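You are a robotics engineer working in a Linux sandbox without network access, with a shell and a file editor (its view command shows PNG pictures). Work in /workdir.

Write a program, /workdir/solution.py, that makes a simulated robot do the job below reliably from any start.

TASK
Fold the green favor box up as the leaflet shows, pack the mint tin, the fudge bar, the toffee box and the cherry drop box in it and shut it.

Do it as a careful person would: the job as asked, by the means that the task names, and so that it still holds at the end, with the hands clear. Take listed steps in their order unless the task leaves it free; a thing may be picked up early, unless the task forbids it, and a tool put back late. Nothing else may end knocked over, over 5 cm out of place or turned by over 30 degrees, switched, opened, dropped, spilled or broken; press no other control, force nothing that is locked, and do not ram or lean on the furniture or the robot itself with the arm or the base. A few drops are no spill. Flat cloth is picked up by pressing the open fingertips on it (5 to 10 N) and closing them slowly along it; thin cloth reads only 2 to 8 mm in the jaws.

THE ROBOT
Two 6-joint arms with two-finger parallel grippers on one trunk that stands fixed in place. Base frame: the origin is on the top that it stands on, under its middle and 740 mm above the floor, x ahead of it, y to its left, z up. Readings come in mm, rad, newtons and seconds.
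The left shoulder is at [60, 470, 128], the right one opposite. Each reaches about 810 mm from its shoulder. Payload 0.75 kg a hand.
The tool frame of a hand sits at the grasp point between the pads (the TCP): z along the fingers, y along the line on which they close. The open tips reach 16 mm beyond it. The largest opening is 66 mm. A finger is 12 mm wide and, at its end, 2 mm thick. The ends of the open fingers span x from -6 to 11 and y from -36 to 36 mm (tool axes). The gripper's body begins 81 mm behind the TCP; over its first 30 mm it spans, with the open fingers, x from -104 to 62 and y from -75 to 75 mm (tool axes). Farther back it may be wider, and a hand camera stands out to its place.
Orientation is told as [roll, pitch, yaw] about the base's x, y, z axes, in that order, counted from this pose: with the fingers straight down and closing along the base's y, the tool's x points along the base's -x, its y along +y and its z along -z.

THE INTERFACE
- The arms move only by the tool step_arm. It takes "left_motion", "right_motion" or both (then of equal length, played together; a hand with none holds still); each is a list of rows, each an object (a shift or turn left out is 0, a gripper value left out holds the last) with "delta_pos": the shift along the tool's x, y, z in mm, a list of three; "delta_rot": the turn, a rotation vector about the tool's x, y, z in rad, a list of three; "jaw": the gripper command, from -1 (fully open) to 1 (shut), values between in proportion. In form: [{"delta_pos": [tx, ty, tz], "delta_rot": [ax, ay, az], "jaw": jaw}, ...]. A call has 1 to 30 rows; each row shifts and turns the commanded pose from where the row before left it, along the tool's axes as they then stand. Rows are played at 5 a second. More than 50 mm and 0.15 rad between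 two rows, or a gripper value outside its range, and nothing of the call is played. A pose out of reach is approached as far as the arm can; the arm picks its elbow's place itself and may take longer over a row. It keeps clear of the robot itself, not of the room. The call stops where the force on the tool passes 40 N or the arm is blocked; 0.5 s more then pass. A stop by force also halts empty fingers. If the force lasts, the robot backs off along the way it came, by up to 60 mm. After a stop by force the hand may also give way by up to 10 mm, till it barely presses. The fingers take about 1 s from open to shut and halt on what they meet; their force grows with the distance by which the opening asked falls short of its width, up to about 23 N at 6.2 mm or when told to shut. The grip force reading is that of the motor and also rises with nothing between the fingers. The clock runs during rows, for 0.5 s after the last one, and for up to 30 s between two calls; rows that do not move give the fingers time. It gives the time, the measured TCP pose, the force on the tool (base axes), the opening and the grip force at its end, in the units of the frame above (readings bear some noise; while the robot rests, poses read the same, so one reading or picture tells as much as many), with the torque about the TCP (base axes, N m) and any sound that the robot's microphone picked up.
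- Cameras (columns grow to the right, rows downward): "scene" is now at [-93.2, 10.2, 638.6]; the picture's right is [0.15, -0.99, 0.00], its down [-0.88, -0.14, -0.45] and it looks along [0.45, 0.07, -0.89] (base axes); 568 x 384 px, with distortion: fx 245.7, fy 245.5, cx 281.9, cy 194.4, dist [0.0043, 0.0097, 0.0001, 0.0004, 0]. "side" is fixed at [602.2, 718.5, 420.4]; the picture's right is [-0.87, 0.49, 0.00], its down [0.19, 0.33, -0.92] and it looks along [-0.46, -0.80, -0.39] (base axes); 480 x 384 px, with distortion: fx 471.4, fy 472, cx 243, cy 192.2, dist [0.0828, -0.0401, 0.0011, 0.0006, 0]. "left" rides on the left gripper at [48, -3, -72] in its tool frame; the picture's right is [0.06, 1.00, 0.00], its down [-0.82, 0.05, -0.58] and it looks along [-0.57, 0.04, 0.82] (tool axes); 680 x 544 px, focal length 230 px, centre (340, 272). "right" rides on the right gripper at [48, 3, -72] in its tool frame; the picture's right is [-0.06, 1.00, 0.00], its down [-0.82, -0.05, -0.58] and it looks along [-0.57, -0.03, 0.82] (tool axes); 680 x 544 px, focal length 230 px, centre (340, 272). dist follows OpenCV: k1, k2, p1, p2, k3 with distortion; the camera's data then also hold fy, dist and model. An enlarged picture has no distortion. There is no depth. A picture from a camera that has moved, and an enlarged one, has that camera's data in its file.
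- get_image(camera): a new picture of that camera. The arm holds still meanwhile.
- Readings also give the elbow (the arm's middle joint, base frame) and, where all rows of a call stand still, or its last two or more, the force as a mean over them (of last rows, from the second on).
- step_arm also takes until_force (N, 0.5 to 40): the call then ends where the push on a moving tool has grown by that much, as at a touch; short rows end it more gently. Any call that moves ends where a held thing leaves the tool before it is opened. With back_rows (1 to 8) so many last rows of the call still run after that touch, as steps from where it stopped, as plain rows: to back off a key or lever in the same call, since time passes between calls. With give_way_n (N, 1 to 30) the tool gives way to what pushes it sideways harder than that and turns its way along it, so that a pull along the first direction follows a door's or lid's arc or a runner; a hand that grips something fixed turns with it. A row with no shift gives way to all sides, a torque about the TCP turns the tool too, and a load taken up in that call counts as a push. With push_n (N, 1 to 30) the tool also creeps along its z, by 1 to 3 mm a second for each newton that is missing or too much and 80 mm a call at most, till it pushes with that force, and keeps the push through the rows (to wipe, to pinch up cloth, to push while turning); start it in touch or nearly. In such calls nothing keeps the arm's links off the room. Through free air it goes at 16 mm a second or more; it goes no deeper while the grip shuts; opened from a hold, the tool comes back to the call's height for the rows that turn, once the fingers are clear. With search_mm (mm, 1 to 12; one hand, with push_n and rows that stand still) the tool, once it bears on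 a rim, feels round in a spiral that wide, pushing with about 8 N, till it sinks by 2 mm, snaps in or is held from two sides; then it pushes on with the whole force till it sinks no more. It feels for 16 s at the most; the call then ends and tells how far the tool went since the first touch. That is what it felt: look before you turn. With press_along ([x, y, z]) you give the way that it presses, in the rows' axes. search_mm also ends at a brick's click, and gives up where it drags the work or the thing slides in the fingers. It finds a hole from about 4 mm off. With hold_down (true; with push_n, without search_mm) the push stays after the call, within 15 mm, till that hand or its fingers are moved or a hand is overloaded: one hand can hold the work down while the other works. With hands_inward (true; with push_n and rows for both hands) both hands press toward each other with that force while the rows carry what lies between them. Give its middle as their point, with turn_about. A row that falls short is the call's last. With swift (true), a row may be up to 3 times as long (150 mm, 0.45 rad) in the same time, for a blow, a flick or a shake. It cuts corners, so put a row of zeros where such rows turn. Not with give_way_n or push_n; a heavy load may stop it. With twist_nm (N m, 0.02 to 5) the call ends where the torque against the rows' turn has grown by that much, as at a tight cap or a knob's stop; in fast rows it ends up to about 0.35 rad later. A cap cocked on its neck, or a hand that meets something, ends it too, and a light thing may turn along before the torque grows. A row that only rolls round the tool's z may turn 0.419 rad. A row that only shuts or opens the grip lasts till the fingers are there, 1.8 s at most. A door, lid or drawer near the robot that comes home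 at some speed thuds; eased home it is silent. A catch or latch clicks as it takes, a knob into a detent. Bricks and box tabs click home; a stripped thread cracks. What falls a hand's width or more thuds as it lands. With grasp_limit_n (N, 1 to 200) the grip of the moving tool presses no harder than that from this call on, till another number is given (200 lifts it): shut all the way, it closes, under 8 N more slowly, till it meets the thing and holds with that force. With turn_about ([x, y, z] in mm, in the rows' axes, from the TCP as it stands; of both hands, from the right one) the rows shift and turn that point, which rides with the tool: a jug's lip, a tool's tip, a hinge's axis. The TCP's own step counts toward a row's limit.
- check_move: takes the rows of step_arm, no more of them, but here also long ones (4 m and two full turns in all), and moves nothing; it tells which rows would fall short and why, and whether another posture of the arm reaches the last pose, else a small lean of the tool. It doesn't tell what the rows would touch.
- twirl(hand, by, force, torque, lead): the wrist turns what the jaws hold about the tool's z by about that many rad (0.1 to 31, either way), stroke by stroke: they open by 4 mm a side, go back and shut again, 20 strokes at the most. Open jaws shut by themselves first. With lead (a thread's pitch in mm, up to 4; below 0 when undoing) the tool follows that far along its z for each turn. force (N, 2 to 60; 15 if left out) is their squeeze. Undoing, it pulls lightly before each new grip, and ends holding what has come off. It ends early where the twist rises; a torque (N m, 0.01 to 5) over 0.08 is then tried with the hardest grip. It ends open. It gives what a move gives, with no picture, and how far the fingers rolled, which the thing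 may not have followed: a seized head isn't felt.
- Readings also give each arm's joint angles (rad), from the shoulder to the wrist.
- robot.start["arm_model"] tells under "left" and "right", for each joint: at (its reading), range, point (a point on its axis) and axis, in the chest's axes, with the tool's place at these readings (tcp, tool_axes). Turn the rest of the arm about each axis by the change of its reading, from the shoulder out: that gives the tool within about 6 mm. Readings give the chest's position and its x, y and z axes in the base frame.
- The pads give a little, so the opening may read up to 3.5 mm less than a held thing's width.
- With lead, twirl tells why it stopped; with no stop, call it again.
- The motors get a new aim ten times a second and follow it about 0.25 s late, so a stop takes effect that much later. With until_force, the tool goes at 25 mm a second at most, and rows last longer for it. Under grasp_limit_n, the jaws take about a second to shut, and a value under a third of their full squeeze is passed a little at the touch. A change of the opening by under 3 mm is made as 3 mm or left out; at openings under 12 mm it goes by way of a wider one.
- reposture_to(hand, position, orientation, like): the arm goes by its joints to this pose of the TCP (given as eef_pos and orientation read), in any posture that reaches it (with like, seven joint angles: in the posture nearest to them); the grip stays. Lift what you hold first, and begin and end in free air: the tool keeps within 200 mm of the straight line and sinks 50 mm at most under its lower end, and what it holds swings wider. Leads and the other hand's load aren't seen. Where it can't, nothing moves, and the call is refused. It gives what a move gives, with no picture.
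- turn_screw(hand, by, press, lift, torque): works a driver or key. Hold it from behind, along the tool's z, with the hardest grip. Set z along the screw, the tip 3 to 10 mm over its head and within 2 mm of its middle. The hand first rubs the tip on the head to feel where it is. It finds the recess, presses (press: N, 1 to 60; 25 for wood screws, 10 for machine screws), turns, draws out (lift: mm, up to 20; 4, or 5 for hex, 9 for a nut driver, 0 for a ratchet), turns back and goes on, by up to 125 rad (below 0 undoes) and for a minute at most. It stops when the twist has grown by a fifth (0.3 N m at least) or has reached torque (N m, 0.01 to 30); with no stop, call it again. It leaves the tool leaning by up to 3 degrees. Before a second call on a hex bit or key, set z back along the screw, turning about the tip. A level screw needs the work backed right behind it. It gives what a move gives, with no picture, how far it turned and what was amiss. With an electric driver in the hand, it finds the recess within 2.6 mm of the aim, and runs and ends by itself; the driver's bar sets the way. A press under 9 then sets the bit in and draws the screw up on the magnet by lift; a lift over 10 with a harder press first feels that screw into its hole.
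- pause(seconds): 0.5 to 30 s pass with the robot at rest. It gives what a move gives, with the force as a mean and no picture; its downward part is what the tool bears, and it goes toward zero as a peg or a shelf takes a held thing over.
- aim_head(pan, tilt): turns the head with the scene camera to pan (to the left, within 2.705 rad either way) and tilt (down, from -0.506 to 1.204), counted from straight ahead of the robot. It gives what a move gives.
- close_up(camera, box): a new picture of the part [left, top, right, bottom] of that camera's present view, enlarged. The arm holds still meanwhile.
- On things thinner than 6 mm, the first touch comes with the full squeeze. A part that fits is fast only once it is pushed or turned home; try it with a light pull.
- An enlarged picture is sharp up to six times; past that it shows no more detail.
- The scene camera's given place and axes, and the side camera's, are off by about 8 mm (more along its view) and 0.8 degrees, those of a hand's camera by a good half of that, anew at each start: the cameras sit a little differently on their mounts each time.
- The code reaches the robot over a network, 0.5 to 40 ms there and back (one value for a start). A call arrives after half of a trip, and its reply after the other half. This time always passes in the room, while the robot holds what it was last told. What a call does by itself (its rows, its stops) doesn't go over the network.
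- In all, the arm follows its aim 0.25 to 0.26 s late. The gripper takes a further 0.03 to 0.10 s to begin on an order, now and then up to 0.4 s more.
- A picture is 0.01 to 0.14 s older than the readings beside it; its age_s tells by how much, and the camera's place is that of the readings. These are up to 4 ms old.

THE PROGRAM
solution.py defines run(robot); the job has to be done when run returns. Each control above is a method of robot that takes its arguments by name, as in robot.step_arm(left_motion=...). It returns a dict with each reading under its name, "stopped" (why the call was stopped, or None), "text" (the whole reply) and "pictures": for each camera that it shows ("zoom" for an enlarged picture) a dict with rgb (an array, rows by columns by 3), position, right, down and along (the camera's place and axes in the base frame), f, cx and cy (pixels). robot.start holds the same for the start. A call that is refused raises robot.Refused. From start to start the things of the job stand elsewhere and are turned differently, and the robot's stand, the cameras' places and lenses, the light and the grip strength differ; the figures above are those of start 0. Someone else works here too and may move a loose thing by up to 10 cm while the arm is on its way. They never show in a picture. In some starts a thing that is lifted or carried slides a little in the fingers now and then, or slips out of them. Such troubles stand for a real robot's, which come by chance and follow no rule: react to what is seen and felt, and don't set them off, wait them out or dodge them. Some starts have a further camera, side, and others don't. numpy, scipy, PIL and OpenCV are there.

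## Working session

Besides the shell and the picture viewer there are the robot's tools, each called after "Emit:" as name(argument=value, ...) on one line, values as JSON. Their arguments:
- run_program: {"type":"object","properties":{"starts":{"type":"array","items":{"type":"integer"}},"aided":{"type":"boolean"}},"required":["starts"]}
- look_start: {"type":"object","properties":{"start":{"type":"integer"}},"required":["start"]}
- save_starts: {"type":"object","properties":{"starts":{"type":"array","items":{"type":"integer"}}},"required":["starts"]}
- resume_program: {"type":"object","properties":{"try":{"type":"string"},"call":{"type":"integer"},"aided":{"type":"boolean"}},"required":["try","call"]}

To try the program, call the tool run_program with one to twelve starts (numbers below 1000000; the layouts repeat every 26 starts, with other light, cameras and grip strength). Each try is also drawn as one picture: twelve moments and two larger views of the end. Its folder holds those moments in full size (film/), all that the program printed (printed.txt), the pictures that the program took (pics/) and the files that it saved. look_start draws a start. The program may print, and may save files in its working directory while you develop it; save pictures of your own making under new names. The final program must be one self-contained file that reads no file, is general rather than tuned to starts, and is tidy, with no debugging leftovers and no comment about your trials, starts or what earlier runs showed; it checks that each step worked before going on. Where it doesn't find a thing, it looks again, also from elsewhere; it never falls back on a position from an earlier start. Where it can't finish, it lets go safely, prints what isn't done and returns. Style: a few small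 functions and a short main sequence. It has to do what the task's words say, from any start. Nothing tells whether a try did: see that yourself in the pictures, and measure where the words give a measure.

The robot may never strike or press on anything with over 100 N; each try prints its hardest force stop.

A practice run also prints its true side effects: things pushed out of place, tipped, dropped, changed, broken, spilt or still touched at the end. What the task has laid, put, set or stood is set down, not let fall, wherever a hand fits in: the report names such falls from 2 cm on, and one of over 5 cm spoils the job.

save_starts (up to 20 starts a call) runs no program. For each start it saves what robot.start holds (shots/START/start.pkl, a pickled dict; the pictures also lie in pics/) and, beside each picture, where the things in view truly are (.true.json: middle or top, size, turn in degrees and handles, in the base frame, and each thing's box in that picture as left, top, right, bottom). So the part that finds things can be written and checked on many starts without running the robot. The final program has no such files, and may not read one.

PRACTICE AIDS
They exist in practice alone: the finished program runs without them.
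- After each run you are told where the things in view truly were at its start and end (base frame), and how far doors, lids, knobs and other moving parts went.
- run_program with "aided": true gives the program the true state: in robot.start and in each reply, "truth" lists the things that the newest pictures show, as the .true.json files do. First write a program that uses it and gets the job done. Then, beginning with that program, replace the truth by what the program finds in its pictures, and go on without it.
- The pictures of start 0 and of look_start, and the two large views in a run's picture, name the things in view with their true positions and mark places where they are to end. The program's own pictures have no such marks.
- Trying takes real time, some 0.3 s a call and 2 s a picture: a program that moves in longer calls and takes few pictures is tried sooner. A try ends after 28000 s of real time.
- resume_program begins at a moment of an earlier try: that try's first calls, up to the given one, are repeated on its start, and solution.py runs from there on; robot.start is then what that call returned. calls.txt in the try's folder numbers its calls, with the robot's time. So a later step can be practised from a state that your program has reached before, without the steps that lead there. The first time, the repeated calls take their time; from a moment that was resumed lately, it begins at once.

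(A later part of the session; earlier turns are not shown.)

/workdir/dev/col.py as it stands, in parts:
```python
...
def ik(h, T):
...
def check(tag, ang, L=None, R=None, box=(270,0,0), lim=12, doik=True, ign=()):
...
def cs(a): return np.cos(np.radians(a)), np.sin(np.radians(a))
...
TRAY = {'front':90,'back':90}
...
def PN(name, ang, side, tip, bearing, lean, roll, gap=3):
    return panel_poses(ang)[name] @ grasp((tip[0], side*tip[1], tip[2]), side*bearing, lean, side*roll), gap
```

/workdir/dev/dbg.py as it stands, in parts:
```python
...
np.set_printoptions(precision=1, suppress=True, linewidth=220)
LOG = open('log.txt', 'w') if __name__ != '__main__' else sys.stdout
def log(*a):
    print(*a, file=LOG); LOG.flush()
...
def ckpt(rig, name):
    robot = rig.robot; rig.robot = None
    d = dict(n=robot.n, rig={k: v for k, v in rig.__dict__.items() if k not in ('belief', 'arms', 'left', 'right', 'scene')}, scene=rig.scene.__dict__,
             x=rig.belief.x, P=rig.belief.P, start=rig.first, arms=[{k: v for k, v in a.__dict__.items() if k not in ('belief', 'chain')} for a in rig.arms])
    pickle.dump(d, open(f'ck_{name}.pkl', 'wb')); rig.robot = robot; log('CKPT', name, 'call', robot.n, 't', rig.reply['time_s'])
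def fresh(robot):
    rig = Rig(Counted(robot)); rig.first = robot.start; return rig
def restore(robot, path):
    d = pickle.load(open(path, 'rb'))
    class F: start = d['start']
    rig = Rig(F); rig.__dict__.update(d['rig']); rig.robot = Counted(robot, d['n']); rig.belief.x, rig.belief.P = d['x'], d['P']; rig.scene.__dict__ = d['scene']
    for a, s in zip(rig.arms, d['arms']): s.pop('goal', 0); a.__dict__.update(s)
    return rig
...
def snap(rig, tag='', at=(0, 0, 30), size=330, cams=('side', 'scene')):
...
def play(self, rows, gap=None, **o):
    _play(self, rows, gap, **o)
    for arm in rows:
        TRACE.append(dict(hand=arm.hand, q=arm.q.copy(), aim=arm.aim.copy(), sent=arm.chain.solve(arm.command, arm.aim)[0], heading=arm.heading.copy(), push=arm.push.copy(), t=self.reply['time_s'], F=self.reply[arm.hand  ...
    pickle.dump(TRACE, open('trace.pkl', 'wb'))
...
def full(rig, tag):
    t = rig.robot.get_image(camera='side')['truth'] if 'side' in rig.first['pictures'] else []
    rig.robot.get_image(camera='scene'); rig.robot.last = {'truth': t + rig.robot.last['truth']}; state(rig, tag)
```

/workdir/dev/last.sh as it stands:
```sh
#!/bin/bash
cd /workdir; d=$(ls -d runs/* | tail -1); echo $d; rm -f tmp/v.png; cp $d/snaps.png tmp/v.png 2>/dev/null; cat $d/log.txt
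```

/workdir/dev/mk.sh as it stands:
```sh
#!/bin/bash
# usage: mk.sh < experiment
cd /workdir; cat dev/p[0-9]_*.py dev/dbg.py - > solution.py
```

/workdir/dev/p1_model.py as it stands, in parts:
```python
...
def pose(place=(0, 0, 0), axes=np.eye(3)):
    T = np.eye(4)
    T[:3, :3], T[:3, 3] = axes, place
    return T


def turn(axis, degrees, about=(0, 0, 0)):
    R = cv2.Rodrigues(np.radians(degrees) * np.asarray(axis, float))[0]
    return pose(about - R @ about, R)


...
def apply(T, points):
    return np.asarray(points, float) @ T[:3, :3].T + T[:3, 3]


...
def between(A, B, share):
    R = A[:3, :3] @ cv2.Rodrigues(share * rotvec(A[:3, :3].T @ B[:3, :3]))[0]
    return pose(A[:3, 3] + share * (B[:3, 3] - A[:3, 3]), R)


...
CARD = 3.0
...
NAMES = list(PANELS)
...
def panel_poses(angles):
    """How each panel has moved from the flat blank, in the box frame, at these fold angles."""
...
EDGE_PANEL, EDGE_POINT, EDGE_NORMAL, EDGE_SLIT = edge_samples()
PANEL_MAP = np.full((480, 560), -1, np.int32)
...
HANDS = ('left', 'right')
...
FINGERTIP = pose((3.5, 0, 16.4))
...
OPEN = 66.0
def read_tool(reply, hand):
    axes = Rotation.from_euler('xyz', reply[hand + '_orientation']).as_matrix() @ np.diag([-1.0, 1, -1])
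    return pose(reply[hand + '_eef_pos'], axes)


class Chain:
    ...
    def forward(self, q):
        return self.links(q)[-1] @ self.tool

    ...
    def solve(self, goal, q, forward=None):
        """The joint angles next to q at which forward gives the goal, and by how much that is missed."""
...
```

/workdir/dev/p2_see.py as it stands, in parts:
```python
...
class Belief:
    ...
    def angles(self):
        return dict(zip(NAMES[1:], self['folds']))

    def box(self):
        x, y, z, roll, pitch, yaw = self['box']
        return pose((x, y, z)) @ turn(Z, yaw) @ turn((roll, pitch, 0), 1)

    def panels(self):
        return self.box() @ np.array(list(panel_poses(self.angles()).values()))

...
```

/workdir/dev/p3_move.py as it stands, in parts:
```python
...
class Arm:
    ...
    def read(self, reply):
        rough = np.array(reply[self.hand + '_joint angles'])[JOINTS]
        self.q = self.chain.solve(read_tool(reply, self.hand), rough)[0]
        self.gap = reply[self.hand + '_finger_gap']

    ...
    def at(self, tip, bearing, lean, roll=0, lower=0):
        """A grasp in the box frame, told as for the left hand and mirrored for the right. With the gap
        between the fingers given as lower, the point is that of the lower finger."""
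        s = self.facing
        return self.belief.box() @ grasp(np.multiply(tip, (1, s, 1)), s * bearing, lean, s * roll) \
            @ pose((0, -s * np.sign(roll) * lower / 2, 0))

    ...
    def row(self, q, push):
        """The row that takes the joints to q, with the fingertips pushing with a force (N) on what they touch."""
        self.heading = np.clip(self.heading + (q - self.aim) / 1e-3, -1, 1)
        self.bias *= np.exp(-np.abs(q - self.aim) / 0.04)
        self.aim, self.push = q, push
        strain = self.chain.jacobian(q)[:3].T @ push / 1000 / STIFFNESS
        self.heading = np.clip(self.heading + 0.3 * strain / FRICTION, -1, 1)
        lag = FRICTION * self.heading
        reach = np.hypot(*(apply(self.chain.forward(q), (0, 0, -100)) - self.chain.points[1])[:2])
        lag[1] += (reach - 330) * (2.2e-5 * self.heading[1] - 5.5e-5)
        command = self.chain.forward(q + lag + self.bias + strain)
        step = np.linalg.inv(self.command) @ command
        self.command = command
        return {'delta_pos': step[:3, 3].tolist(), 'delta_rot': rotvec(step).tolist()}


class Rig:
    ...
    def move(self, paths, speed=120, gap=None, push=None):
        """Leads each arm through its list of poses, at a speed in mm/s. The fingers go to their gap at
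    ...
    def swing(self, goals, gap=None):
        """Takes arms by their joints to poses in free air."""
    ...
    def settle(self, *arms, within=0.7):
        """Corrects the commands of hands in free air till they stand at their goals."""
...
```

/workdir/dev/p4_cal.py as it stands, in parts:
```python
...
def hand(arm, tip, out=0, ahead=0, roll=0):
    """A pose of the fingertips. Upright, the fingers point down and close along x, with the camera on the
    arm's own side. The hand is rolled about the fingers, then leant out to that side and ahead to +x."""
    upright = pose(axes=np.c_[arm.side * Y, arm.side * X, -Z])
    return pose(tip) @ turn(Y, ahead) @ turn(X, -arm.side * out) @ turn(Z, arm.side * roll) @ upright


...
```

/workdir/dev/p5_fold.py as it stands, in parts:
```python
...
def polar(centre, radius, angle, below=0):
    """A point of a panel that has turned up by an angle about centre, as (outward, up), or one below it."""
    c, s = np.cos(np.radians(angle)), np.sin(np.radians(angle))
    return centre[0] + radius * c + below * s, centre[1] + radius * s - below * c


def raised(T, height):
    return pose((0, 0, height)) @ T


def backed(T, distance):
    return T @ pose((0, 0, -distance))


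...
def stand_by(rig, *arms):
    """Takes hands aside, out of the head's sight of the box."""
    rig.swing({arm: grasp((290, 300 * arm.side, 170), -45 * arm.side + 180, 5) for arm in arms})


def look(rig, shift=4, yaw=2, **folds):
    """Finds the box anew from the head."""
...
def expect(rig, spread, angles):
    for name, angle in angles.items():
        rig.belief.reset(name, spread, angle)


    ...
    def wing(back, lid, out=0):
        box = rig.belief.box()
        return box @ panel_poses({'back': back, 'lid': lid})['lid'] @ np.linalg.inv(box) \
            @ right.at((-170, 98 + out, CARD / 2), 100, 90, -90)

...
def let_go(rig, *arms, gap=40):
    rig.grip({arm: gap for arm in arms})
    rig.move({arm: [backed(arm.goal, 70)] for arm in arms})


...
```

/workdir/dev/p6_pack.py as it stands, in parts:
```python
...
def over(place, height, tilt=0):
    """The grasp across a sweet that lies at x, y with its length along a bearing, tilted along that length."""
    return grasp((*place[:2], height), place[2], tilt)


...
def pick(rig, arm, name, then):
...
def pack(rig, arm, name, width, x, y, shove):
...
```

```bash
cd /workdir; cat >> dev/col.py <<'E'
def path(h, Ts, box=(230,0,180)):
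    B = pose((box[0],box[1],0))@turn(Z,box[2]); ch=CH[h]
    q=ik(h,B@Ts[0])[0]; Q=[q]; bad=0
    for a,b in zip(Ts,Ts[1:]):
        for s in (0.25,.5,.75,1):
            q,m=ch.solve(B@between(a,b,s)@np.linalg.inv(FINGERTIP),q); bad=max(bad,m); Q.append(q)
    Q=np.degrees(Q); return f'q4 {Q[:,3].min():.0f}..{Q[:,3].max():.0f} q5 {Q[:,4].min():.0f}..{Q[:,4].max():.0f} q6 {Q[:,5].min():.0f}..{Q[:,5].max():.0f} q3 {Q[:,2].min():.0f}..{Q[:,2].max():.0f} miss {bad:.0f}'
E
cat > tmp/c.py <<'E'
exec(open('/workdir/dev/col.py').read())
B=(230,0,180); print(np.degrees(CH['left'].range).T)
for th in (-55,-41,-25):
  for be in (110,125,140,155):
    print('tuck',th,be,path('left',[PN('tuck',{**TRAY,'lid':th,'tuck':tu},-1,(-235,50,1.5),be,90,-90)[0] for tu in np.linspace(0,115,9)]))
for th in (-55,-41,-25):
  for be in (110,125,140):
    print('wing',th,be,path('left',[PN('wing-',{**TRAY,'lid':th,'wing-':tu},-1,(-170,102,1.5),be,90,-90)[0] for tu in np.linspace(0,112,9)]))
E
python3 tmp/c.py
```

```text
[[-175. -104.    2. -175. -105. -175.]
 [ 175.   70.  178.  175.  126.  175.]]
tuck -55 110 q4 87..142 q5 42..73 q6 -219..-69 q3 95..129 miss 0
tuck -55 125 q4 65..171 q5 19..82 q6 -239..-55 q3 79..130 miss 0
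tuck -55 140 q4 -137..61 q5 5..95 q6 -70..78 q3 59..126 miss 0
tuck -55 155 q4 -95..58 q5 28..115 q6 -50..42 q3 23..117 miss 0
tuck -41 110 q4 87..152 q5 40..67 q6 -239..-79 q3 102..133 miss 0
tuck -41 125 q4 64..184 q5 16..74 q6 -259..-63 q3 88..134 miss 0
tuck -41 140 q4 -138..55 q5 9..85 q6 -65..74 q3 70..130 miss 0
tuck -41 155 q4 -109..45 q5 32..102 q6 -48..53 q3 48..121 miss 0
tuck -25 110 q4 88..160 q5 37..61 q6 -260..-92 q3 110..137 miss 0
tuck -25 125 q4 63..191 q5 12..62 q6 -275..-71 q3 98..138 miss 0
tuck -25 140 q4 -140..48 q5 13..72 q6 -61..70 q3 83..133 miss 0
tuck -25 155 q4 -118..35 q5 36..87 q6 -45..58 q3 66..124 miss 0
wing -55 110 q4 -20..90 q5 32..97 q6 -84..75 q3 61..120 miss 0
wing -55 125 q4 -8..73 q5 54..105 q6 -70..71 q3 52..107 miss 0
wing -55 140 q4 5..60 q5 73..113 q6 -59..70 q3 43..92 miss 0
wing -41 110 q4 -32..92 q5 17..91 q6 -95..87 q3 71..127 miss 0
wing -41 125 q4 -18..72 q5 39..95 q6 -78..80 q3 65..115 miss 0
wing -41 140 q4 -4..56 q5 60..100 q6 -64..76 q3 58..100 miss 0
wing -25 110 q4 94..315 q5 4..90 q6 -261..-103 q3 80..135 miss 0
wing -25 125 q4 -32..72 q5 22..89 q6 -88..94 q3 76..123 miss 0
wing -25 140 q4 -17..52 q5 44..90 q6 -69..87 q3 72..110 miss 0
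```

```bash
cd /workdir; cat > tmp/c.py <<'E'
exec(open('/workdir/dev/col.py').read())
B=(230,0,180)
def V(side, flap, a, fold, b, r, gam, at, roll=-90, extra=0):
    c,s=cs(fold); Bp=np.array([-b,-1.5]); F=np.array([r*c+1.5*s, r*s-1.5*c]); u,n=(Bp+F)/2; d=F-Bp
    tip,be=((-107.4-at,82+u,1.5+n),90) if flap=='wing' else ((-211.4-u,at,1.5+n),180)
    T,_=PN('lid',a,side,tip,be,90+np.degrees(np.arctan2(d[0],d[1])),roll)
    return T@turn(Y,gam), round(np.linalg.norm(d))+extra
for gam in (0,20):
  for th,w in ((25,55),(25,100),(56,100)):
    a={**TRAY,'lid':th,'tuck':58,'wing-':w,'wing+':w}
    check(f'V g{gam} th{th} w{w}',a,L=V(-1,'wing',a,w,26,30,gam,70),R=V(1,'wing',a,w,26,30,gam,70),box=B,ign=('wing','lid'))
a={**TRAY,'lid':25,'tuck':58,'wing-':55,'wing+':55}
check('handover',a,L=PN('wing-',a,-1,(-170,102,1.5),130,90,-90),R=V(1,'wing',a,55,26,30,10,70),box=B,ign=('wing','lid'))
print(path('left',[PN('wing-',{**a,'lid':th},-1,(-170,102,1.5),130,90,-90)[0] for th in np.linspace(-41,25,9)]))
for roll,gam in ((90,20),(-90,-20)):
  for th,tu in ((56,58),(56,112),(70,112)):
    a={**TRAY,'lid':th,'tuck':tu,'wing-':92,'wing+':100}
    check(f'T {roll} th{th} tu{tu}',a,L=V(-1,'tuck',a,tu,30,30,gam,0,roll),R=V(1,'wing',a,100,26,30,10,70),box=B,ign=('wing','lid','tuck'))
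for tu in (0,55,112):
    a={**TRAY,'lid':-41,'tuck':tu}
    check(f'tuck{tu}',a,L=PN('tuck',a,-1,(-235,48,1.5),105,90,90),R=PN('wing+',a,1,(-168,98,1.5),130,90,-90),box=B,ign=('tuck',))
E
python3 tmp/c.py
```

```text
V g0 th25 w55 L:q[  39.   30.   93.   62.   93. -140.] r460 | R:q[  39.   30.   93.   62.   93. -140.] r460 | hands 92 f+u-f-
V g0 th25 w100 L:q[  38.   21.  115.   84.   76. -156.] r374 | R:q[  38.   21.  115.   84.   76. -156.] r374 | hands 94 f+-f-
V g0 th56 w100 L:q[  45.   11.  126.   85.   54. -181.] r327 LIMIT f-/inner-:5 | R:q[  45.   11.  126.   85.   54. -181.] r327 LIMIT f+/inner+:5 | hands 94 f+-f-
V g20 th25 w55 L:q[  43.   20.   96.   49.   79. -132.] r446 | R:q[  43.   20.   97.   49.   79. -132.] r446 | hands 82 rail-f-u
V g20 th25 w100 L:q[  43.   10.  117.   71.   57. -140.] r364 f+/tuck:11 | R:q[  43.   10.  117.   71.   57. -140.] r364 f-/tuck:11 | hands 89 f+-f-
V g20 th56 w100 L:q[  56.    1.  131.   84.   26. -170.] r303 f+/tuck:11 f-/inner-:7 | R:q[  56.    1.  131.   84.   26. -170.] r302 f+/inner+:7 f-/tuck:11 | hands 89 f+-f-
handover L:q[  90.    8.  135. -101.   59.  127.] r285 | R:q[  41.   25.   95.   56.   86. -137.] r452 | hands 100 f+-f-
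q4 -101..20 q5 28..59 q6 13..127 q3 105..135 miss 0
T 90 th56 tu58 L:q[ 69.  16.  94.  14.  54. 153.] r459 | R:q[  50.    6.  130.   86.   41. -177.] r311 LIMIT f+/inner+:6 | hands 46 cam-f-u
T 90 th56 tu112 L:q[  80.   13.  102.  -25.   43. -179.] r430 LIMIT | R:q[  50.    6.  130.   86.   41. -177.] r311 LIMIT f+/inner+:6 | hands 48 f+-f-
T 90 th70 tu112 L:q[  87.   17.  107.  -51.   43. -155.] r411 f+/front:4 | R:q[ 56.   4. 135. 102.  29. 160.] r288 f+/top+:-5 | hands 48 f+-f-
T -90 th56 tu58 L:q[ 69.  17.  92.  14.  55. -27.] r459 | R:q[  50.    6.  130.   86.   41. -177.] r311 LIMIT f+/inner+:6 | hands 33 d405-rail
T -90 th56 tu112 L:q[ 80.  14. 100. -25.  44.   1.] r430 | R:q[  50.    6.  130.   86.   41. -177.] r311 LIMIT f+/inner+:6 | hands 45 d405-d405
T -90 th70 tu112 L:q[ 87.  17. 105. -50.  44.  24.] r411 f-/front:4 | R:q[ 56.   4. 135. 102.  29. 160.] r288 f+/top+:-5 | hands 45 d405-d405
tuck0 L:q[ 32.  23. 107.  95.  66.  94.] r410 | R:q[ 30.  22. 103.  66.  72. -73.] r418 f+/wing+:-0 f-/wing+:-0 | hands 135 f+-d405
tuck55 L:q[ 38.  13. 119. 109.  50.  32.] r356 | R:q[ 30.  22. 103.  66.  72. -73.] r418 f+/wing+:-0 f-/wing+:-0 | hands 135 f+-d405
tuck112 L:q[ 44.  15. 130. 141.  56. -50.] r306 f+/wing-:2 f+u/wing-:1 f-/wing-:10 | R:q[ 30.  22. 103.  66.  72. -73.] r418 f+/wing+:-0 f-/wing+:-0 | hands 139 f+-f+
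```

```bash
cd /workdir; python3 - <<'E'
s=open('tmp/c.py').read().split('for gam in')[0]
open('dev/col.py','a').write(s.split('B=(230,0,180)\n')[1])
E
cat > tmp/c.py <<'E'
exec(open('/workdir/dev/col.py').read())
B=(230,0,180)
for gam in (0,-15):
  for th,w in ((15,55),(15,100),(56,100)):
    a={**TRAY,'lid':th,'tuck':58,'wing-':w,'wing+':w}
    check(f'V g{gam} th{th} w{w}',a,L=V(-1,'wing',a,w,28,30,gam,70,90),R=V(1,'wing',a,w,28,30,gam,70,90),box=B,ign=('wing','lid'),lim=20)
for tu in (0,55,112):
    a={**TRAY,'lid':-41,'tuck':tu}
    check(f'tuck{tu}',a,L=PN('tuck',a,-1,(-234,48,1.5),116,90,90),box=B,ign=('tuck',))
print(path('left',[PN('tuck',{**a,'tuck':th},-1,(-234,48,1.5),116,90,90)[0] for th in np.linspace(0,112,9)]))
E
python3 tmp/c.py
```

```text
V g0 th15 w55 L:q[ 37.  37.  87.  66. 101.  44.] r478 | R:q[ 37.  37.  87.  66. 101.  44.] r478 | hands 88 f-u-f+
V g0 th15 w100 L:q[ 36.  27. 109.  83.  84.  32.] r397 | R:q[ 36.  27. 109.  83.  84.  32.] r397 | hands 92 f--f+
V g0 th56 w100 L:q[ 45.  13. 124.  81.  54.   3.] r335 f+/inner-:5 | R:q[ 45.  13. 124.  81.  54.   3.] r335 f-/inner+:5 | hands 92 f--f+
V g-15 th15 w55 L:q[39. 29. 89. 56. 92. 48.] r472 f-/tuck:19 | R:q[39. 29. 89. 56. 92. 48.] r472 f+/tuck:19 | hands 81 rail-f+u
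V g-15 th15 w100 L:q[ 38.  19. 111.  74.  72.  41.] r392 f+/tuck:19 f-/tuck:15 | R:q[ 38.  19. 111.  74.  72.  41.] r392 f+/tuck:15 f-/tuck:19 | hands 89 f--f+
V g-15 th56 w100 L:q[ 52.   4. 128.  79.  35.  11.] r315 f+/inner-:7 f-/tuck:15 | R:q[ 52.   4. 128.  79.  35.  11.] r315 f+/tuck:15 f-/inner+:7 | hands 89 f--f+
tuck0 L:q[ 32.  24.  98.  80.  68. 106.] r444
tuck55 L:q[ 41.   8. 117.  93.  38.  49.] r368
tuck112 L:q[ 51.  11. 133. 160.  47. -61.] r294 f+/wing-:9 f+u/wing-:9 f-/lid:11
q4 79..160 q5 31..68 q6 -61..106 q3 98..133 miss 0
```

```bash
cd /workdir; cat > dev/p7_lid.py <<'E'


# ---------------------------------------------------------------- shutting

def on_panel(rig, name, angles, T):
    """A pose told on the flat blank, as it rides on a panel when the box is folded to these angles."""
    box = rig.belief.box()
    return box @ panel_poses({**rig.belief.angles(), **angles})[name] @ np.linalg.inv(box) @ T


def wing_of(arm):
    return 'wing+' if arm.facing > 0 else 'wing-'


def by_flap(rig, arm, flap, lid, fold):
    """The pinch on the tuck or a wing."""
    grip = arm.at((-234, 48, CARD / 2), 116, 90, 90) if flap == 'tuck' else arm.at((-168, 100, CARD / 2), 130, 90, -90)
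    return on_panel(rig, flap, {'lid': lid, flap: fold}, grip)


def over_crease(rig, arm, flap, lid, fold, spare=0):
    """The pose and the gap with which one finger lies on the lid and the other holds a flap folded."""
    on_lid, on_flap = np.array([-28, -CARD / 2]), np.array(polar((0, 0), 30, fold, CARD / 2))
    (out, up), span = (on_lid + on_flap) / 2, on_flap - on_lid
    lean = 90 + np.degrees(np.arctan2(*span))
    if flap == 'tuck':
        grip = arm.at((-211.4 - out, 0, up + CARD / 2), 180, lean, -90) @ turn(Y, -20)
    else:
        grip = arm.at((-183, 82 + out, up + CARD / 2), 90, lean, 90) @ turn(Y, -10)
    return on_panel(rig, 'lid', {'lid': lid}, grip), np.linalg.norm(span) - 1.5 + spare


def take_flap(rig, arm, flap, lid):
    grip = by_flap(rig, arm, flap, lid, 0)
    rig.swing({arm: backed(grip, 85)}, gap={arm: 50})
    rig.move({arm: [grip]}, speed=80)
    rig.settle(arm, within=1.5)
    rig.grip({arm: 0}); full(rig, 'took')


def crease(rig, arm, flap, lid):
    """Bends a flap just past square. It springs half way back, and so will bear on its wall in the box."""
    rig.move({arm: [by_flap(rig, arm, flap, lid, fold) for fold in np.linspace(14, 112, 8)]}, speed=60); full(rig, flap)
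    rig.move({arm: [by_flap(rig, arm, flap, lid, fold) for fold in (95, 78, 60)]}, speed=60)


def hold_in(rig, arm, flap, lid, folds):
    T, gap = over_crease(rig, arm, flap, lid, 55, 8)
    rig.swing({arm: backed(T, 70)}, gap={arm: gap})
    rig.move({arm: [T]}, speed=80)
    rig.settle(arm, within=1.2); full(rig, 'over')
    for fold in folds:
        T, gap = over_crease(rig, arm, flap, lid, fold)
        rig.move({arm: [T]}, speed=25, gap={arm: gap}); full(rig, f'in {fold}')


def fold_flaps(rig):
    left, right = rig.arms
    lid = rig.belief['lid'][0]
    take_flap(rig, right, wing_of(right), lid)
    take_flap(rig, left, 'tuck', lid)
    crease(rig, left, 'tuck', lid)
    let_go(rig, left, gap=24); full(rig, 'let go')
    take_flap(rig, left, wing_of(left), lid)
    for arm in rig.arms:
        crease(rig, arm, wing_of(arm), lid)
    rig.move({arm: [by_flap(rig, arm, wing_of(arm), angle, 60) for angle in np.linspace(lid, 20, 6)[1:]] for arm in rig.arms},
             speed=60, push={arm: -2 * Z for arm in rig.arms}); full(rig, 'forward')
E
cat >> dev/p6_pack.py <<'E'


def park(rig, arm, name, spot):
    down = over(spot, 8, pick(rig, arm, name, spot))
    rig.swing({arm: raised(down, 50)})
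    rig.move({arm: [raised(down, 10)]}, speed=80)
    rig.move({arm: [down]}, speed=40)
    rig.grip({arm: OPEN})
    rig.move({arm: [raised(down, 70)]})
E
cat > tmp/where.py <<'E'
def where(rig, name, arm=None):
    t = [t for t in rig.robot.get_image(camera=arm.hand if arm else 'scene')['truth'] if t['name'].startswith(name)][0]
    return np.array([t['centre'][0], t['centre'][1] - 3, t['yaw']])
E
cat tmp/where.py - > tmp/e.py <<'E'
def experiment(robot):
    rig = restore(robot, '/workdir/runs/038_start24/ck_two.pkl'); L, R = rig.arms
    expect(rig, 2, {'outer+': 89.5, 'outer-': 89.5, 'top+': 81, 'top-': 81, 'inner+': 98, 'inner-': 98})
    rig.belief.x[rig.belief.index['box']] = 229, -1, 0, 0, 0, -181
    stand_by(rig, R)
    park(rig, L, 'cherry', np.array([200, 250, 90.])); stand_by(rig, L)
    for arm, name, width, x, y, shove in ((R, 'fudge', 34, -8, 39, 1), (L, 'cherry', 36, -7, -38, 1), (R, 'mint', 40, 8, 33, 0), (L, 'toffee', 42, 8, -35, 0)):
        pack(rig, arm, name, width, x, y, shove); stand_by(rig, arm)
    expect(rig, 8, {'lid': -41, 'tuck': 0, 'wing+': 0, 'wing-': 0})
    look(rig)
    snap(rig, 'packed', size=260); ckpt(rig, 'packed')
    fold_flaps(rig); snap(rig, 'fwd', at=(0, 0, 90), size=380); ckpt(rig, 'flaps')
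E
dev/mk.sh < tmp/e.py
```

```text
(no output)
```

Emit:
resume_program(try="038_start24", call=263, aided=true)

```text
start 24: the program ran to its end; ended at 573 s after 217 calls; force stops 0; side effects: favour box right dust is still touched; favour box left dust is still touched; picture: runs/044_start24/film.png
truly, at the start (base frame, mm): green favor box middle [223.0, -11.0, 2.0], turned 93.0 degrees; mint tin middle [26.0, -306.0, 9.0], turned 116.0 degrees; green favor box inside top [219.0, -11.0, 3.0], turned 93.0 degrees; fudge bar middle [167.0, -274.0, 9.0], turned -66.0 degrees; toffee box middle [62.0, 231.0, 9.0], turned -8.0 degrees; cherry drop box middle [72.0, 339.0, 9.0], turned 111.0 degrees; green favor box left front ear middle [308.0, -120.0, 2.0], turned to -0.0 degrees (shut 90.0, open 0.0); green favor box right front ear middle [296.0, 107.0, 2.0], turned to -0.0 degrees (shut 90.0, open 0.0); green favor box left outer wall middle [230.0, -131.0, 2.0], turned to -0.0 degrees (shut 90.0, open 0.0); green favor box left wall top middle [231.0, -161.0, 2.0], turned to 0.0 degrees (shut 90.0, open 0.0); green favor box left inner wall middle [233.0, -190.0, 2.0], turned to 0.0 degrees (shut 90.0, open 0.0); green favor box right outer wall middle [216.0, 109.0, 2.0], turned to -0.0 degrees (shut 90.0, open 0.0); green favor box right wall top middle [215.0, 139.0, 2.0], turned to 0.0 degrees (shut 90.0, open 0.0); green favor box front wall middle [303.0, -7.0, 2.0], turned to 0.0 degrees (shut 90.0, open 0.0); green favor box right inner wall middle [213.0, 168.0, 2.0], turned to 0.0 degrees (shut 90.0, open 0.0); green favor box left back ear middle [150.0, -129.0, 2.0], turned to 0.0 degrees (shut 90.0, open 0.0)
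truly, at the end (base frame, mm): green favor box middle [230.0, 4.0, 4.0], turned -90.0 degrees; mint tin middle [223.0, -25.0, 14.0], turned 91.0 degrees; green favor box inside top [234.0, 4.0, 5.0], turned -90.0 degrees; fudge bar middle [265.0, -33.0, 12.0], turned -90.0 degrees; toffee box middle [219.0, 44.0, 14.0], turned 90.0 degrees; cherry drop box middle [264.0, 42.0, 12.0], turned 90.0 degrees; green favor box left lid wing middle [255.0, 95.0, 101.0], turned to 59.8 degrees (shut 90.0, open 0.0); green favor box right lid wing middle [255.0, -88.0, 101.0], turned to 60.0 degrees (shut 90.0, open 0.0); green favor box left wall top middle [232.0, 94.0, 57.0], turned to 82.4 degrees (shut 90.0, open 0.0); green favor box right wall top middle [232.0, -86.0, 57.0], turned to 80.5 degrees (shut 90.0, open 0.0); green favor box left inner wall middle [231.0, 90.0, 32.0], turned to 96.7 degrees (shut 90.0, open 0.0); green favor box left outer wall middle [231.0, 97.0, 31.0], turned to 89.5 degrees (shut 90.0, open 0.0); green favor box right inner wall middle [231.0, -83.0, 32.0], turned to 98.6 degrees (shut 90.0, open 0.0); green favor box right outer wall middle [231.0, -90.0, 31.0], turned to 89.5 degrees (shut 90.0, open 0.0); green favor box left back ear middle [261.0, 94.0, 28.0], turned to 89.5 degrees (shut 90.0, open 0.0); green favor box lid middle [272.0, 4.0, 105.0], turned to 18.7 degrees (shut 90.0, open 0.0)
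truly, parts that move: green favor box left front ear turns from 90 (shut) to 0 (open) degrees: -0 at the start, -0 to 89.5 on the way, 89.5 at the end; green favor box right front ear turns from 90 (shut) to 0 (open) degrees: -0 at the start, -0 to 89.5 on the way, 89.5 at the end; green favor box left outer wall turns from 90 (shut) to 0 (open) degrees: -0 at the start, -0 to 89.5 on the way, 89.5 at the end; green favor box left wall top turns from 90 (shut) to 0 (open) degrees: 0 at the start, 0 to 82.4 on the way, 82.4 at the end; green favor box left inner wall turns from 90 (shut) to 0 (open) degrees: 0 at the start, 0 to 96.8 on the way, 96.7 at the end; green favor box right outer wall turns from 90 (shut) to 0 (open) degrees: -0 at the start, -0 to 89.5 on the way, 89.5 at the end; green favor box right wall top turns from 90 (shut) to 0 (open) degrees: 0 at the start, 0 to 80.5 on the way, 80.5 at the end; green favor box front wall turns from 90 (shut) to 0 (open) degrees: 0 at the start, 0 to 89.2 on the way, 89.1 at the end
```

```bash
cd /workdir; dev/last.sh | grep -v '^check'
```

```text
runs/044_start24
gripped  L 78,-366,8 e0,1,0 F0,-2,0 g35 | box=229,2,2,-181,0 mint =26,-306,9,116 fudge=165,-269,9,-65 toffe=63,251,9,23 cherr=153,368,9,121 top+=80 outer+=90 inner+=99 front ear-=90 outer-=90 front ear+=90 top-=82 inner-=97
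gripped  R 60,272,8 e0,0,0 F0,1,0 g33 | cherr=196,243,9,91 front=89
down     R -9,40,12 e-1,1,1 F0,2,3 g33 | fudge=237,-35,14,-91 back=89 lid=-41
shoved   R -14,39,11 e1,0,2 F-4,-8,0 g0 | fudge=263,-35,11,-90
out      R -5,39,92 e2,0,-2 F0,-1,-5 g0 |
gripped  L 37,-240,8 e0,0,0 F0,1,0 g35 | cherr=192,243,9,92 back ear+=90
down     L -7,-39,10 e0,-1,-1 F-1,-2,9 g35 | cherr=235,41,12,90
shoved   L -11,-38,10 e2,0,1 F-4,7,0 g0 | cherr=262,40,11,88
out      L -2,-38,92 e3,0,-2 F0,-1,-4 g0 |
gripped  R 197,310,9 e-1,-2,1 F-1,1,-1 g39 | mint =28,-305,9,116 leafl=-218,-105,133,84
down     R 8,31,11 e0,-2,0 F0,2,3 g39 | mint =220,-26,13,90
out      R 9,33,108 e1,0,-3 F0,-1,-4 g44 | mint =222,-27,12,90 fudge=265,-35,12,-91
gripped  L 169,-247,6 e-1,-1,-2 F1,-1,5 g41 |
down     L 8,-36,12 e0,-1,1 F0,-1,6 g41 | toffe=220,42,15,89
out      L 9,-36,109 e1,-1,-2 F0,0,-4 g46 | toffe=219,43,12,90 cherr=265,41,12,90
look 0.69 [ 230.4    0.3    0.     0.     0.  -180.9] {'front': 89, 'back': 87, 'lid': -36, 'tuck': 2, 'front ear+': 88, 'back ear+': 88, 'outer+': 90, 'top+': 81, 'inner+': 98, 'wing+': 2, 'front ear-': 88, 'back ear-': 88, 'outer-': 89, 'top-': 81, 'inner-': 98, 'wing-': 2}
packed   |
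CKPT packed call 435 t 509.2
took     R -96,100,103 e-1,0,1 F-1,0,1 g2 | lid=-39
took     L -138,-47,153 e-2,1,0 F2,-1,0 g2 R -97,99,106 e-2,-1,4 F2,1,-4 g2 | box=233,3,3,-181,1 mint =225,-26,13,90 fudge=268,-34,13,-91 toffe=223,43,12,89 cherr=269,41,12,89
tuck     L -102,-48,145 e-2,0,3 F2,2,7 g2 R -96,99,106 e-1,-1,4 F1,1,-5 g2 | box=232,1,3,-180,1 mint =225,-28,13,91 toffe=221,41,12,90 cherr=267,40,12,90 tuck flap=110
let go   R -96,100,107 e-2,0,5 F0,1,-2 g2 | tuck flap=55
took     L -96,-101,103 e-1,-1,2 F1,-2,0 g2 R -97,100,109 e-2,0,7 F1,1,-2 g2 | box=234,1,4,-180,1 fudge=269,-35,15,-90 toffe=223,41,13,90 cherr=269,39,13,90
wing-    L -80,-74,114 e2,2,2 F-4,9,0 g2 R -97,100,109 e-2,0,7 F1,0,-4 g2 | wing-=112
wing+    L -81,-91,113 e2,0,1 F2,-5,-1 g2 R -80,74,114 e2,-1,1 F-4,-9,-3 g2 | box=230,4,2,-181,0 mint =222,-25,12,90 fudge=265,-32,12,-90 toffe=219,44,12,90 cherr=265,42,12,89 wing-=60 wing+=111
forward  L -23,-92,109 e1,-1,1 F1,1,8 g2 R -23,88,111 e1,-3,3 F-1,-1,11 g2 | box=230,4,4,-180,3 mint =223,-25,14,91 toffe=219,44,14,90 wing+=60
fwd      L -23,-92,109 e1,-1,1 F1,1,8 g2 R -23,88,111 e1,-3,3 F-1,-1,11 g2 | lid=19
CKPT flaps call 480 t 572.7
```

View /workdir/tmp/v.png

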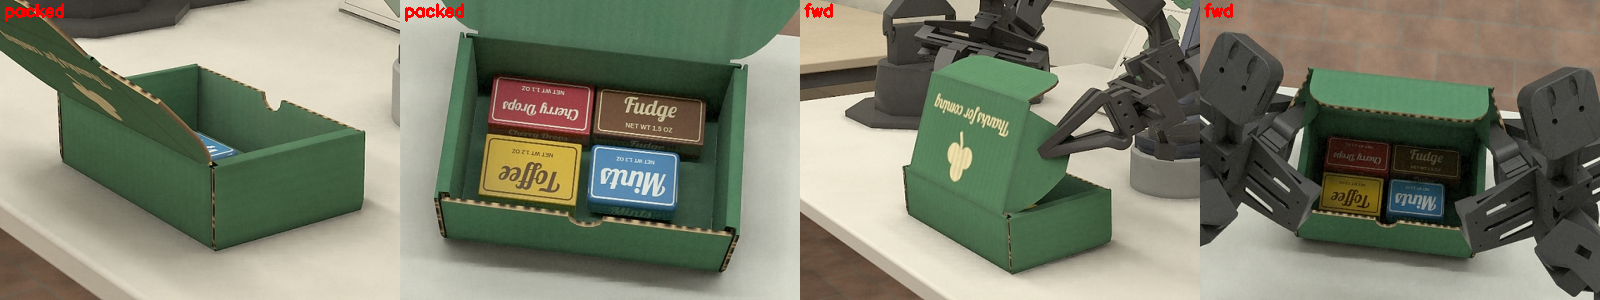

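```bash
cd /workdir; cat >> dev/p7_lid.py <<'E'


def lower_lid(rig, flaps, start, end, fold, push):
    """Turns the lid down under hands that hold flaps folded, pushing toward its hinge so that the box stays."""
    rig.move({arm: [over_crease(rig, arm, flap, lid, fold)[0] for lid in np.linspace(start, end, 5)[1:]] for arm, flap in flaps.items()},
             speed=40, push={arm: -push * Z for arm in flaps})


def shut(rig):
    left, right = rig.arms
    wings = {arm: wing_of(arm) for arm in rig.arms}
    for arm in (right, left):
        let_go(rig, arm, gap=24); full(rig, 'let go')
        hold_in(rig, arm, wings[arm], 20, (70,))
    snap(rig, 'V', at=(0, 0, 90), size=380)
    for fold in (85, 100):
        grips = {arm: over_crease(rig, arm, flap, 20, fold) for arm, flap in wings.items()}
        rig.move({arm: [T] for arm, (T, _) in grips.items()}, speed=25, gap={arm: gap for arm, (_, gap) in grips.items()},
                 push={arm: -2 * Z for arm in wings}); full(rig, f'in {fold}')
    lower_lid(rig, wings, 20, 55, 100, 3); snap(rig, 'wings', at=(0, 0, 90), size=380); ckpt(rig, 'wings')
E
cat tmp/where.py - > tmp/e.py <<'E'
def experiment(robot):
    rig = restore(robot, '/workdir/runs/044_start24/ck_flaps.pkl'); L, R = rig.arms
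    shut(rig)
E
dev/mk.sh < tmp/e.py
```

```text
(no output)
```

Emit:
resume_program(try="044_start24", call=480, aided=true)

```text
start 24: the program ran to its end; ended at 612 s after 45 calls; force stops 0; side effects: none; picture: runs/045_start24/film.png
truly, at the start (base frame, mm): green favor box middle [223.0, -11.0, 2.0], turned 93.0 degrees; mint tin middle [26.0, -306.0, 9.0], turned 116.0 degrees; green favor box inside top [219.0, -11.0, 3.0], turned 93.0 degrees; fudge bar middle [167.0, -274.0, 9.0], turned -66.0 degrees; toffee box middle [62.0, 231.0, 9.0], turned -8.0 degrees; cherry drop box middle [72.0, 339.0, 9.0], turned 111.0 degrees; green favor box left front ear middle [308.0, -120.0, 2.0], turned to -0.0 degrees (shut 90.0, open 0.0); green favor box right front ear middle [296.0, 107.0, 2.0], turned to -0.0 degrees (shut 90.0, open 0.0); green favor box left outer wall middle [230.0, -131.0, 2.0], turned to -0.0 degrees (shut 90.0, open 0.0); green favor box left wall top middle [231.0, -161.0, 2.0], turned to 0.0 degrees (shut 90.0, open 0.0); green favor box left inner wall middle [233.0, -190.0, 2.0], turned to 0.0 degrees (shut 90.0, open 0.0); green favor box right outer wall middle [216.0, 109.0, 2.0], turned to -0.0 degrees (shut 90.0, open 0.0); green favor box right wall top middle [215.0, 139.0, 2.0], turned to 0.0 degrees (shut 90.0, open 0.0); green favor box front wall middle [303.0, -7.0, 2.0], turned to 0.0 degrees (shut 90.0, open 0.0); green favor box right inner wall middle [213.0, 168.0, 2.0], turned to 0.0 degrees (shut 90.0, open 0.0); green favor box left back ear middle [150.0, -129.0, 2.0], turned to 0.0 degrees (shut 90.0, open 0.0)
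truly, at the end (base frame, mm): green favor box middle [303.0, 24.0, 2.0], turned -99.0 degrees; mint tin middle [297.0, -3.0, 12.0], turned 81.0 degrees; green favor box inside top [307.0, 24.0, 3.0], turned -99.0 degrees; fudge bar middle [333.0, -15.0, 12.0], turned -99.0 degrees; toffee box middle [305.0, 67.0, 12.0], turned 81.0 degrees; cherry drop box middle [343.0, 61.0, 12.0], turned 81.0 degrees; green favor box right front ear middle [259.0, -60.0, 27.0], turned to 89.5 degrees (shut 90.0, open 0.0); green favor box right wall top middle [289.0, -65.0, 55.0], turned to 85.8 degrees (shut 90.0, open 0.0); green favor box front wall middle [249.0, 33.0, 28.0], turned to 89.6 degrees (shut 90.0, open 0.0); green favor box right outer wall middle [288.0, -68.0, 28.0], turned to 89.5 degrees (shut 90.0, open 0.0); green favor box right inner wall middle [289.0, -61.0, 29.0], turned to 93.4 degrees (shut 90.0, open 0.0); green favor box left wall top middle [317.0, 113.0, 55.0], turned to 82.6 degrees (shut 90.0, open 0.0); green favor box left inner wall middle [316.0, 110.0, 29.0], turned to 96.5 degrees (shut 90.0, open 0.0); green favor box left outer wall middle [317.0, 117.0, 28.0], turned to 89.5 degrees (shut 90.0, open 0.0); green favor box right lid wing middle [348.0, -85.0, 108.0], turned to -7.1 degrees (shut 90.0, open 0.0); green favor box left lid wing middle [362.0, 111.0, 109.0], turned to 47.9 degrees (shut 90.0, open 0.0)
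truly, parts that move: green favor box left front ear turns from 90 (shut) to 0 (open) degrees: -0 at the start, -0 to 89.5 on the way, 89.5 at the end; green favor box right front ear turns from 90 (shut) to 0 (open) degrees: -0 at the start, -0 to 89.5 on the way, 89.5 at the end; green favor box left outer wall turns from 90 (shut) to 0 (open) degrees: -0 at the start, -0 to 89.5 on the way, 89.5 at the end; green favor box left wall top turns from 90 (shut) to 0 (open) degrees: 0 at the start, 0 to 82.6 on the way, 82.6 at the end; green favor box left inner wall turns from 90 (shut) to 0 (open) degrees: 0 at the start, 0 to 96.8 on the way, 96.5 at the end; green favor box right outer wall turns from 90 (shut) to 0 (open) degrees: -0 at the start, -0 to 89.5 on the way, 89.5 at the end; green favor box right wall top turns from 90 (shut) to 0 (open) degrees: 0 at the start, 0 to 85.8 on the way, 85.8 at the end; green favor box front wall turns from 90 (shut) to 0 (open) degrees: 0 at the start, 0 to 89.6 on the way, 89.6 at the end
```

```bash
cd /workdir; dev/last.sh | grep -v '^check' | sed -E 's/ (mint |fudge|toffe|cherr)=[-0-9,]+//g'
```

```text
runs/045_start24
let go   L -22,-91,109 e2,0,1 F-1,2,10 g2 R 31,117,135 e-2,-1,-3 F-1,6,-3 g24 | box=230,3,2,-180,0 wing-=60 top-=82 wing+=55 inner-=97 outer-=90 front ear-=90 lid=17 top+=80 tuck flap=54 outer+=90
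over     L -26,-97,107 e-2,-6,-2 F-4,13,14 g2 R -36,81,125 e-12,4,1 F7,-29,16 g57 | box=273,-7,16,-158,8 wing-=42 top+=86 wing+=-47 inner+=94
in 70    L -26,-98,106 e-2,-7,-2 F-4,9,11 g2 R -21,77,121 e1,3,-2 F10,-7,1 g47 | box=264,-3,12,-163,6 wing-=47 wing+=-51
let go   L 33,-117,135 e0,0,-3 F0,-7,-3 g24 R -11,70,123 e11,-4,-1 F5,3,-1 g48 | box=253,10,2,-160,0 wing-=56 wing+=-8 lid=4
over     L -47,-91,117 e-23,-14,-7 F11,24,11 g59 R -18,78,119 e4,4,-4 F1,-17,-3 g48 | box=293,22,11,-196,9 wing-=43 front=90
in 70    L -9,-68,118 e13,6,-5 F6,-5,-2 g48 R -10,71,123 e12,-2,0 F0,-2,-1 g48 | box=302,24,2,-189,0 wing-=56
V        L -9,-68,118 e13,6,-5 F6,-5,-2 g48 R -10,71,123 e12,-2,0 F0,-2,-1 g48 | front ear+=90
in 85    L -10,-66,116 e11,4,-7 F6,-4,-3 g43 R -9,67,117 e12,-3,-6 F5,5,-3 g43 | wing-=53
in 100   L -11,-62,116 e10,4,-7 F6,-4,-3 g38 R -10,62,117 e11,-5,-6 F6,5,-3 g38 |
wings    L 14,-68,82 e3,-1,-8 F6,-4,-3 g38 R 14,68,84 e3,2,-6 F6,5,-3 g38 |
CKPT wings call 525 t 612.2
```

View /workdir/tmp/v.png

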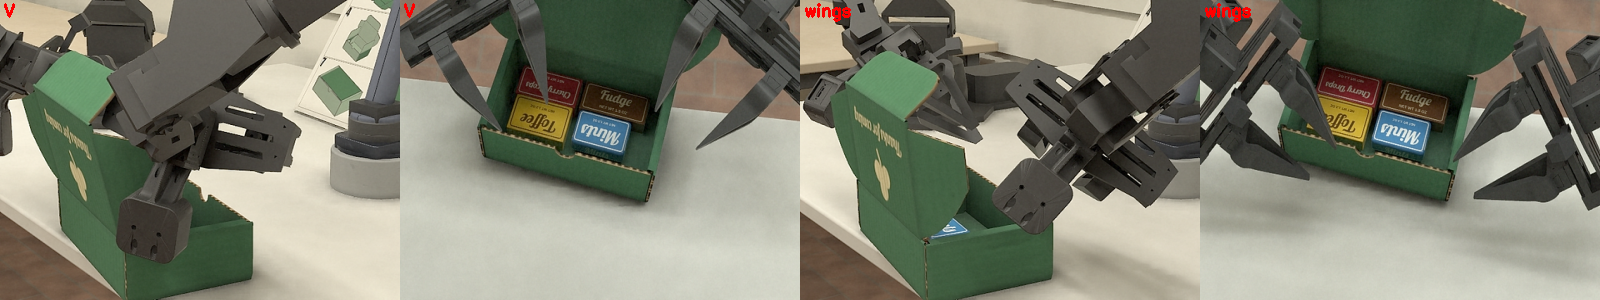

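```bash
cd /workdir; cat >> dev/dbg.py <<'E'
import itertools
from scipy.spatial import ConvexHull
def cube(x,y,z): return np.array(list(itertools.product(x,y,z)),float)
def hand_parts(gap):
    P = {}
    for s,n in ((1,'f+'),(-1,'f-')):
        g = gap/2
        P[n] = np.vstack([cube((-5.5,5.5),(g,g+2.5),(0,)), cube((-22,17.5),(g,g+24.5),(-50,))])*(1,s,1)
        P[n+'u'] = np.vstack([cube((-22,17.5),(g+2,g+24.5),(-50,)), cube((-27,24),(g+3,g+27),(-68,)), cube((-24,18),(g,g+27),(-95,))])*(1,s,1)
    P['rail'] = cube((-24,20),(-75,75),(-95,-119)); P['motor'] = cube((-30,30),(-38,38),(-119,-216))
    P['d405'] = np.vstack([cube((-107,-60),(-23,23),(-100,-145)), cube((-20,),(-23,23),(-115,-150))]); P['cam'] = cube((26,60),(-19,19),(-76,-110))
    return {n: (ConvexHull(p).equations, np.vstack([p, (p[:, None] + p[None]).reshape(-1, 3) / 2])) for n, p in P.items()}
PPTS = []
for k_ in range(len(NAMES)):
    r_, c_ = np.nonzero(PANEL_MAP[::6, ::6] == k_); PPTS.append(np.vstack([np.c_[c_*6-280, r_*6-240, 0*r_+1.5], EDGE_POINT[EDGE_PANEL == k_]]))
def clearance(rig, ways, gaps, lim=15):
    pts = [apply(T, p) for T, p in zip(rig.belief.panels(), PPTS)]; own = np.concatenate([[k]*len(p) for k, p in enumerate(pts)]); pts = np.vstack(pts); worst = {}
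    M = {a: hand_parts(max(a.gap, gaps.get(a, 0))) for a in rig.arms}
    n = len(next(iter(ways.values())))
    for i in range(n):
        Ts = {a: a.tip(ways[a][i] if a in ways else a.aim) for a in rig.arms}
        for a in ways:
            b = rig.arms[a is rig.left]; I = np.linalg.inv(Ts[a]); loc = apply(I, pts); oth = apply(I @ Ts[b], np.vstack([v for _, v in M[b].values()]))
            for name, (eq, v) in M[a].items():
                d = (loc @ eq[:, :3].T + eq[:, 3]).max(1); w = apply(Ts[a], v)
                for what, dd in ((NAMES[own[d.argmin()]], d.min() - 1.5), ('table', w[:, 2].min() - 12), ('hand', (oth @ eq[:, :3].T + eq[:, 3]).max(1).min() - 10),
                                 ('pole', (np.hypot(w[:, 0] - 30 + 0.2 * w[:, 2], w[:, 1]) - np.where(w[:, 2] < 25, 45, 20)).min() - 10)):
                    key = (a.hand[0], what)
                    if dd < worst.get(key, (lim,))[0]: worst[key] = (round(dd), name, f'{i}/{n}')
    if worst: log('  CLOSE', worst)
_swing = Rig.swing
def swing(self, goals, gap=None):
    def spy(self_, plans, g=None, **o):
        Rig.play = play
        clearance(self, {a: [q for q, _ in p] for a, p in plans.items()}, gap or {}); play(self_, plans, g, **o)
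    Rig.play = spy
    try: _swing(self, goals, gap)
    finally: Rig.play = play
Rig.swing = swing
E
cat > dev/dry.py <<'E'
# dry run: a fake robot that follows commands exactly; checks reach, joint limits and the clearance of swings
import pickle, sys, numpy as np, glob
src=''.join(open(f).read() for f in sorted(glob.glob('/workdir/dev/p[0-9]_*.py'))+['/workdir/dev/dbg.py'])
import os; os.chdir('/workdir/tmp')
__name__='__main__'
exec(src)
class Fake:
    class Refused(Exception): pass
    def __init__(s, start): s.start=start; s.rig=None; s.t=0
    def rep(s, dt=0):
        s.t+=dt; r={'stopped':None,'text':'','time_s':s.t}
        for a in s.rig.arms:
            T=a.chain.forward(a.aim); r[a.hand+'_eef_pos']=T[:3,3]; r[a.hand+'_orientation']=Rotation.from_matrix(T[:3,:3]@np.diag([-1.,1,-1])).as_euler('xyz')
            r[a.hand+'_joint angles']=np.insert(a.aim,2,0); r[a.hand+'_finger_gap']=GAP[a.hand]; r[a.hand+'_force']=[0,0,0]
        return r
    def step_arm(s, **k):
        for h in HANDS:
            for r in k.get(h+'_motion',[]):
                if 'jaw' in r: GAP[h]=max(2,(1-r['jaw'])*33)
                if np.linalg.norm(r.get('delta_pos',0))>50 or np.linalg.norm(r.get('delta_rot',0))>0.15: print('ROW TOO LONG',h,r)
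        return s.rep(0.5+0.2*len([v for kk,v in k.items() if 'motion' in kk][0]))
    def pause(s, seconds): return s.rep(seconds)
    def check_move(s, **k): return {'text':'ok'}
GAP={'left':66,'right':66}
def look(*a,**k): return 1
def snap(rig, tag='', *a, **k): state(rig,tag)
full=snap
VERBOSE=True
def state(rig, tag=''):
    if VERBOSE: print(f'{tag:10s} t{rig.reply["time_s"]:.0f}', *[f"{a.hand[0]} q{np.round(np.degrees(a.aim)).astype(int)}" for a in rig.arms])
def ckpt(*a): pass
TRAY = {'front':90,'back':90}
for m_ in '+-': TRAY.update({'front ear'+m_:90,'back ear'+m_:90,'outer'+m_:89.5,'top'+m_:81,'inner'+m_:98})
def dry(box, angles={}, start=24):
    f=Fake(pickle.load(open(f'/workdir/shots/{start}/start.pkl','rb'))); rig=fresh(f); f.rig=rig
    rig.belief.x[rig.belief.index['box']]=box[0],box[1],0,0,0,box[2]; expect(rig,1,angles); return rig
exec(sys.stdin.read())
E
python3 - <<'E'
import re
s=open('/workdir/dev/p7_lid.py').read()
s=s.replace("""for fold in (95, 78, 60)]}, speed=60)
""","""for fold in (95, 78, 60)]}, speed=60)
    expect(rig, 3, {flap: 55})
""").replace("""; full(rig, 'forward')
""","""; full(rig, 'forward')
    expect(rig, 3, {'lid': 18})
""")
open('/workdir/dev/p7_lid.py','w').write(s)
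E
python3 dev/dry.py <<'E'
rig=dry((230,0,-180),{**TRAY,'lid':-38}); stand_by(rig,*rig.arms); print('--'); fold_flaps(rig); shut(rig)
E
```

```text
--
took       t8 l q[ 36 -16 115   1  76  -9] r q[ 31  20 105  66  70 -75]
took       t16 l q[ 32  22  99  80  67 104] r q[ 31  20 105  66  70 -75]
tuck       t22 l q[ 52  11 134 162  49 -65] r q[ 31  20 105  66  70 -75]
let go     t27 l q[ 35  -5 128  91  40  43] r q[ 31  20 105  66  70 -75]
took       t34 l q[ 31  20 105  66  70 -75] r q[ 31  20 105  66  70 -75]
wing-      t40 l q[ 65  31  66 -16  94  81] r q[ 31  20 105  66  70 -75]
wing+      t48 l q[ 53   6 105  10  47  25] r q[ 65  31  66 -16  94  81]
forward    t54 l q[ 89   8 131 -94  57 124] r q[ 89   8 131 -94  57 124]
let go     t56 l q[ 89   8 131 -94  57 124] r q[101   0 134 -83  65 119]
  CLOSE {('r', 'wing+'): (-10, 'rail', '16/33'), ('r', 'lid'): (4, 'rail', '23/33')}
over       t65 l q[ 89   8 131 -94  57 124] r q[40 28 91 57 91 45]
in 70      t67 l q[ 89   8 131 -94  57 124] r q[39 25 98 63 85 43]
let go     t68 l q[101   0 134 -83  65 119] r q[39 25 98 63 85 43]
  CLOSE {('l', 'wing-'): (-10, 'rail', '16/33'), ('l', 'lid'): (4, 'rail', '23/33')}
over       t77 l q[40 28 91 57 91 45] r q[39 25 98 63 85 43]
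in 70      t79 l q[39 25 98 63 85 43] r q[39 25 98 63 85 43]
V          t79 l q[39 25 98 63 85 43] r q[39 25 98 63 85 43]
in 85      t80 l q[ 38  21 106  69  78  39] r q[ 38  21 106  69  78  39]
in 100     t81 l q[ 38  18 112  76  72  35] r q[ 38  18 112  76  72  35]
wings      t84 l q[ 49   6 127  80  42   9] r q[ 49   6 127  80  42   9]
```

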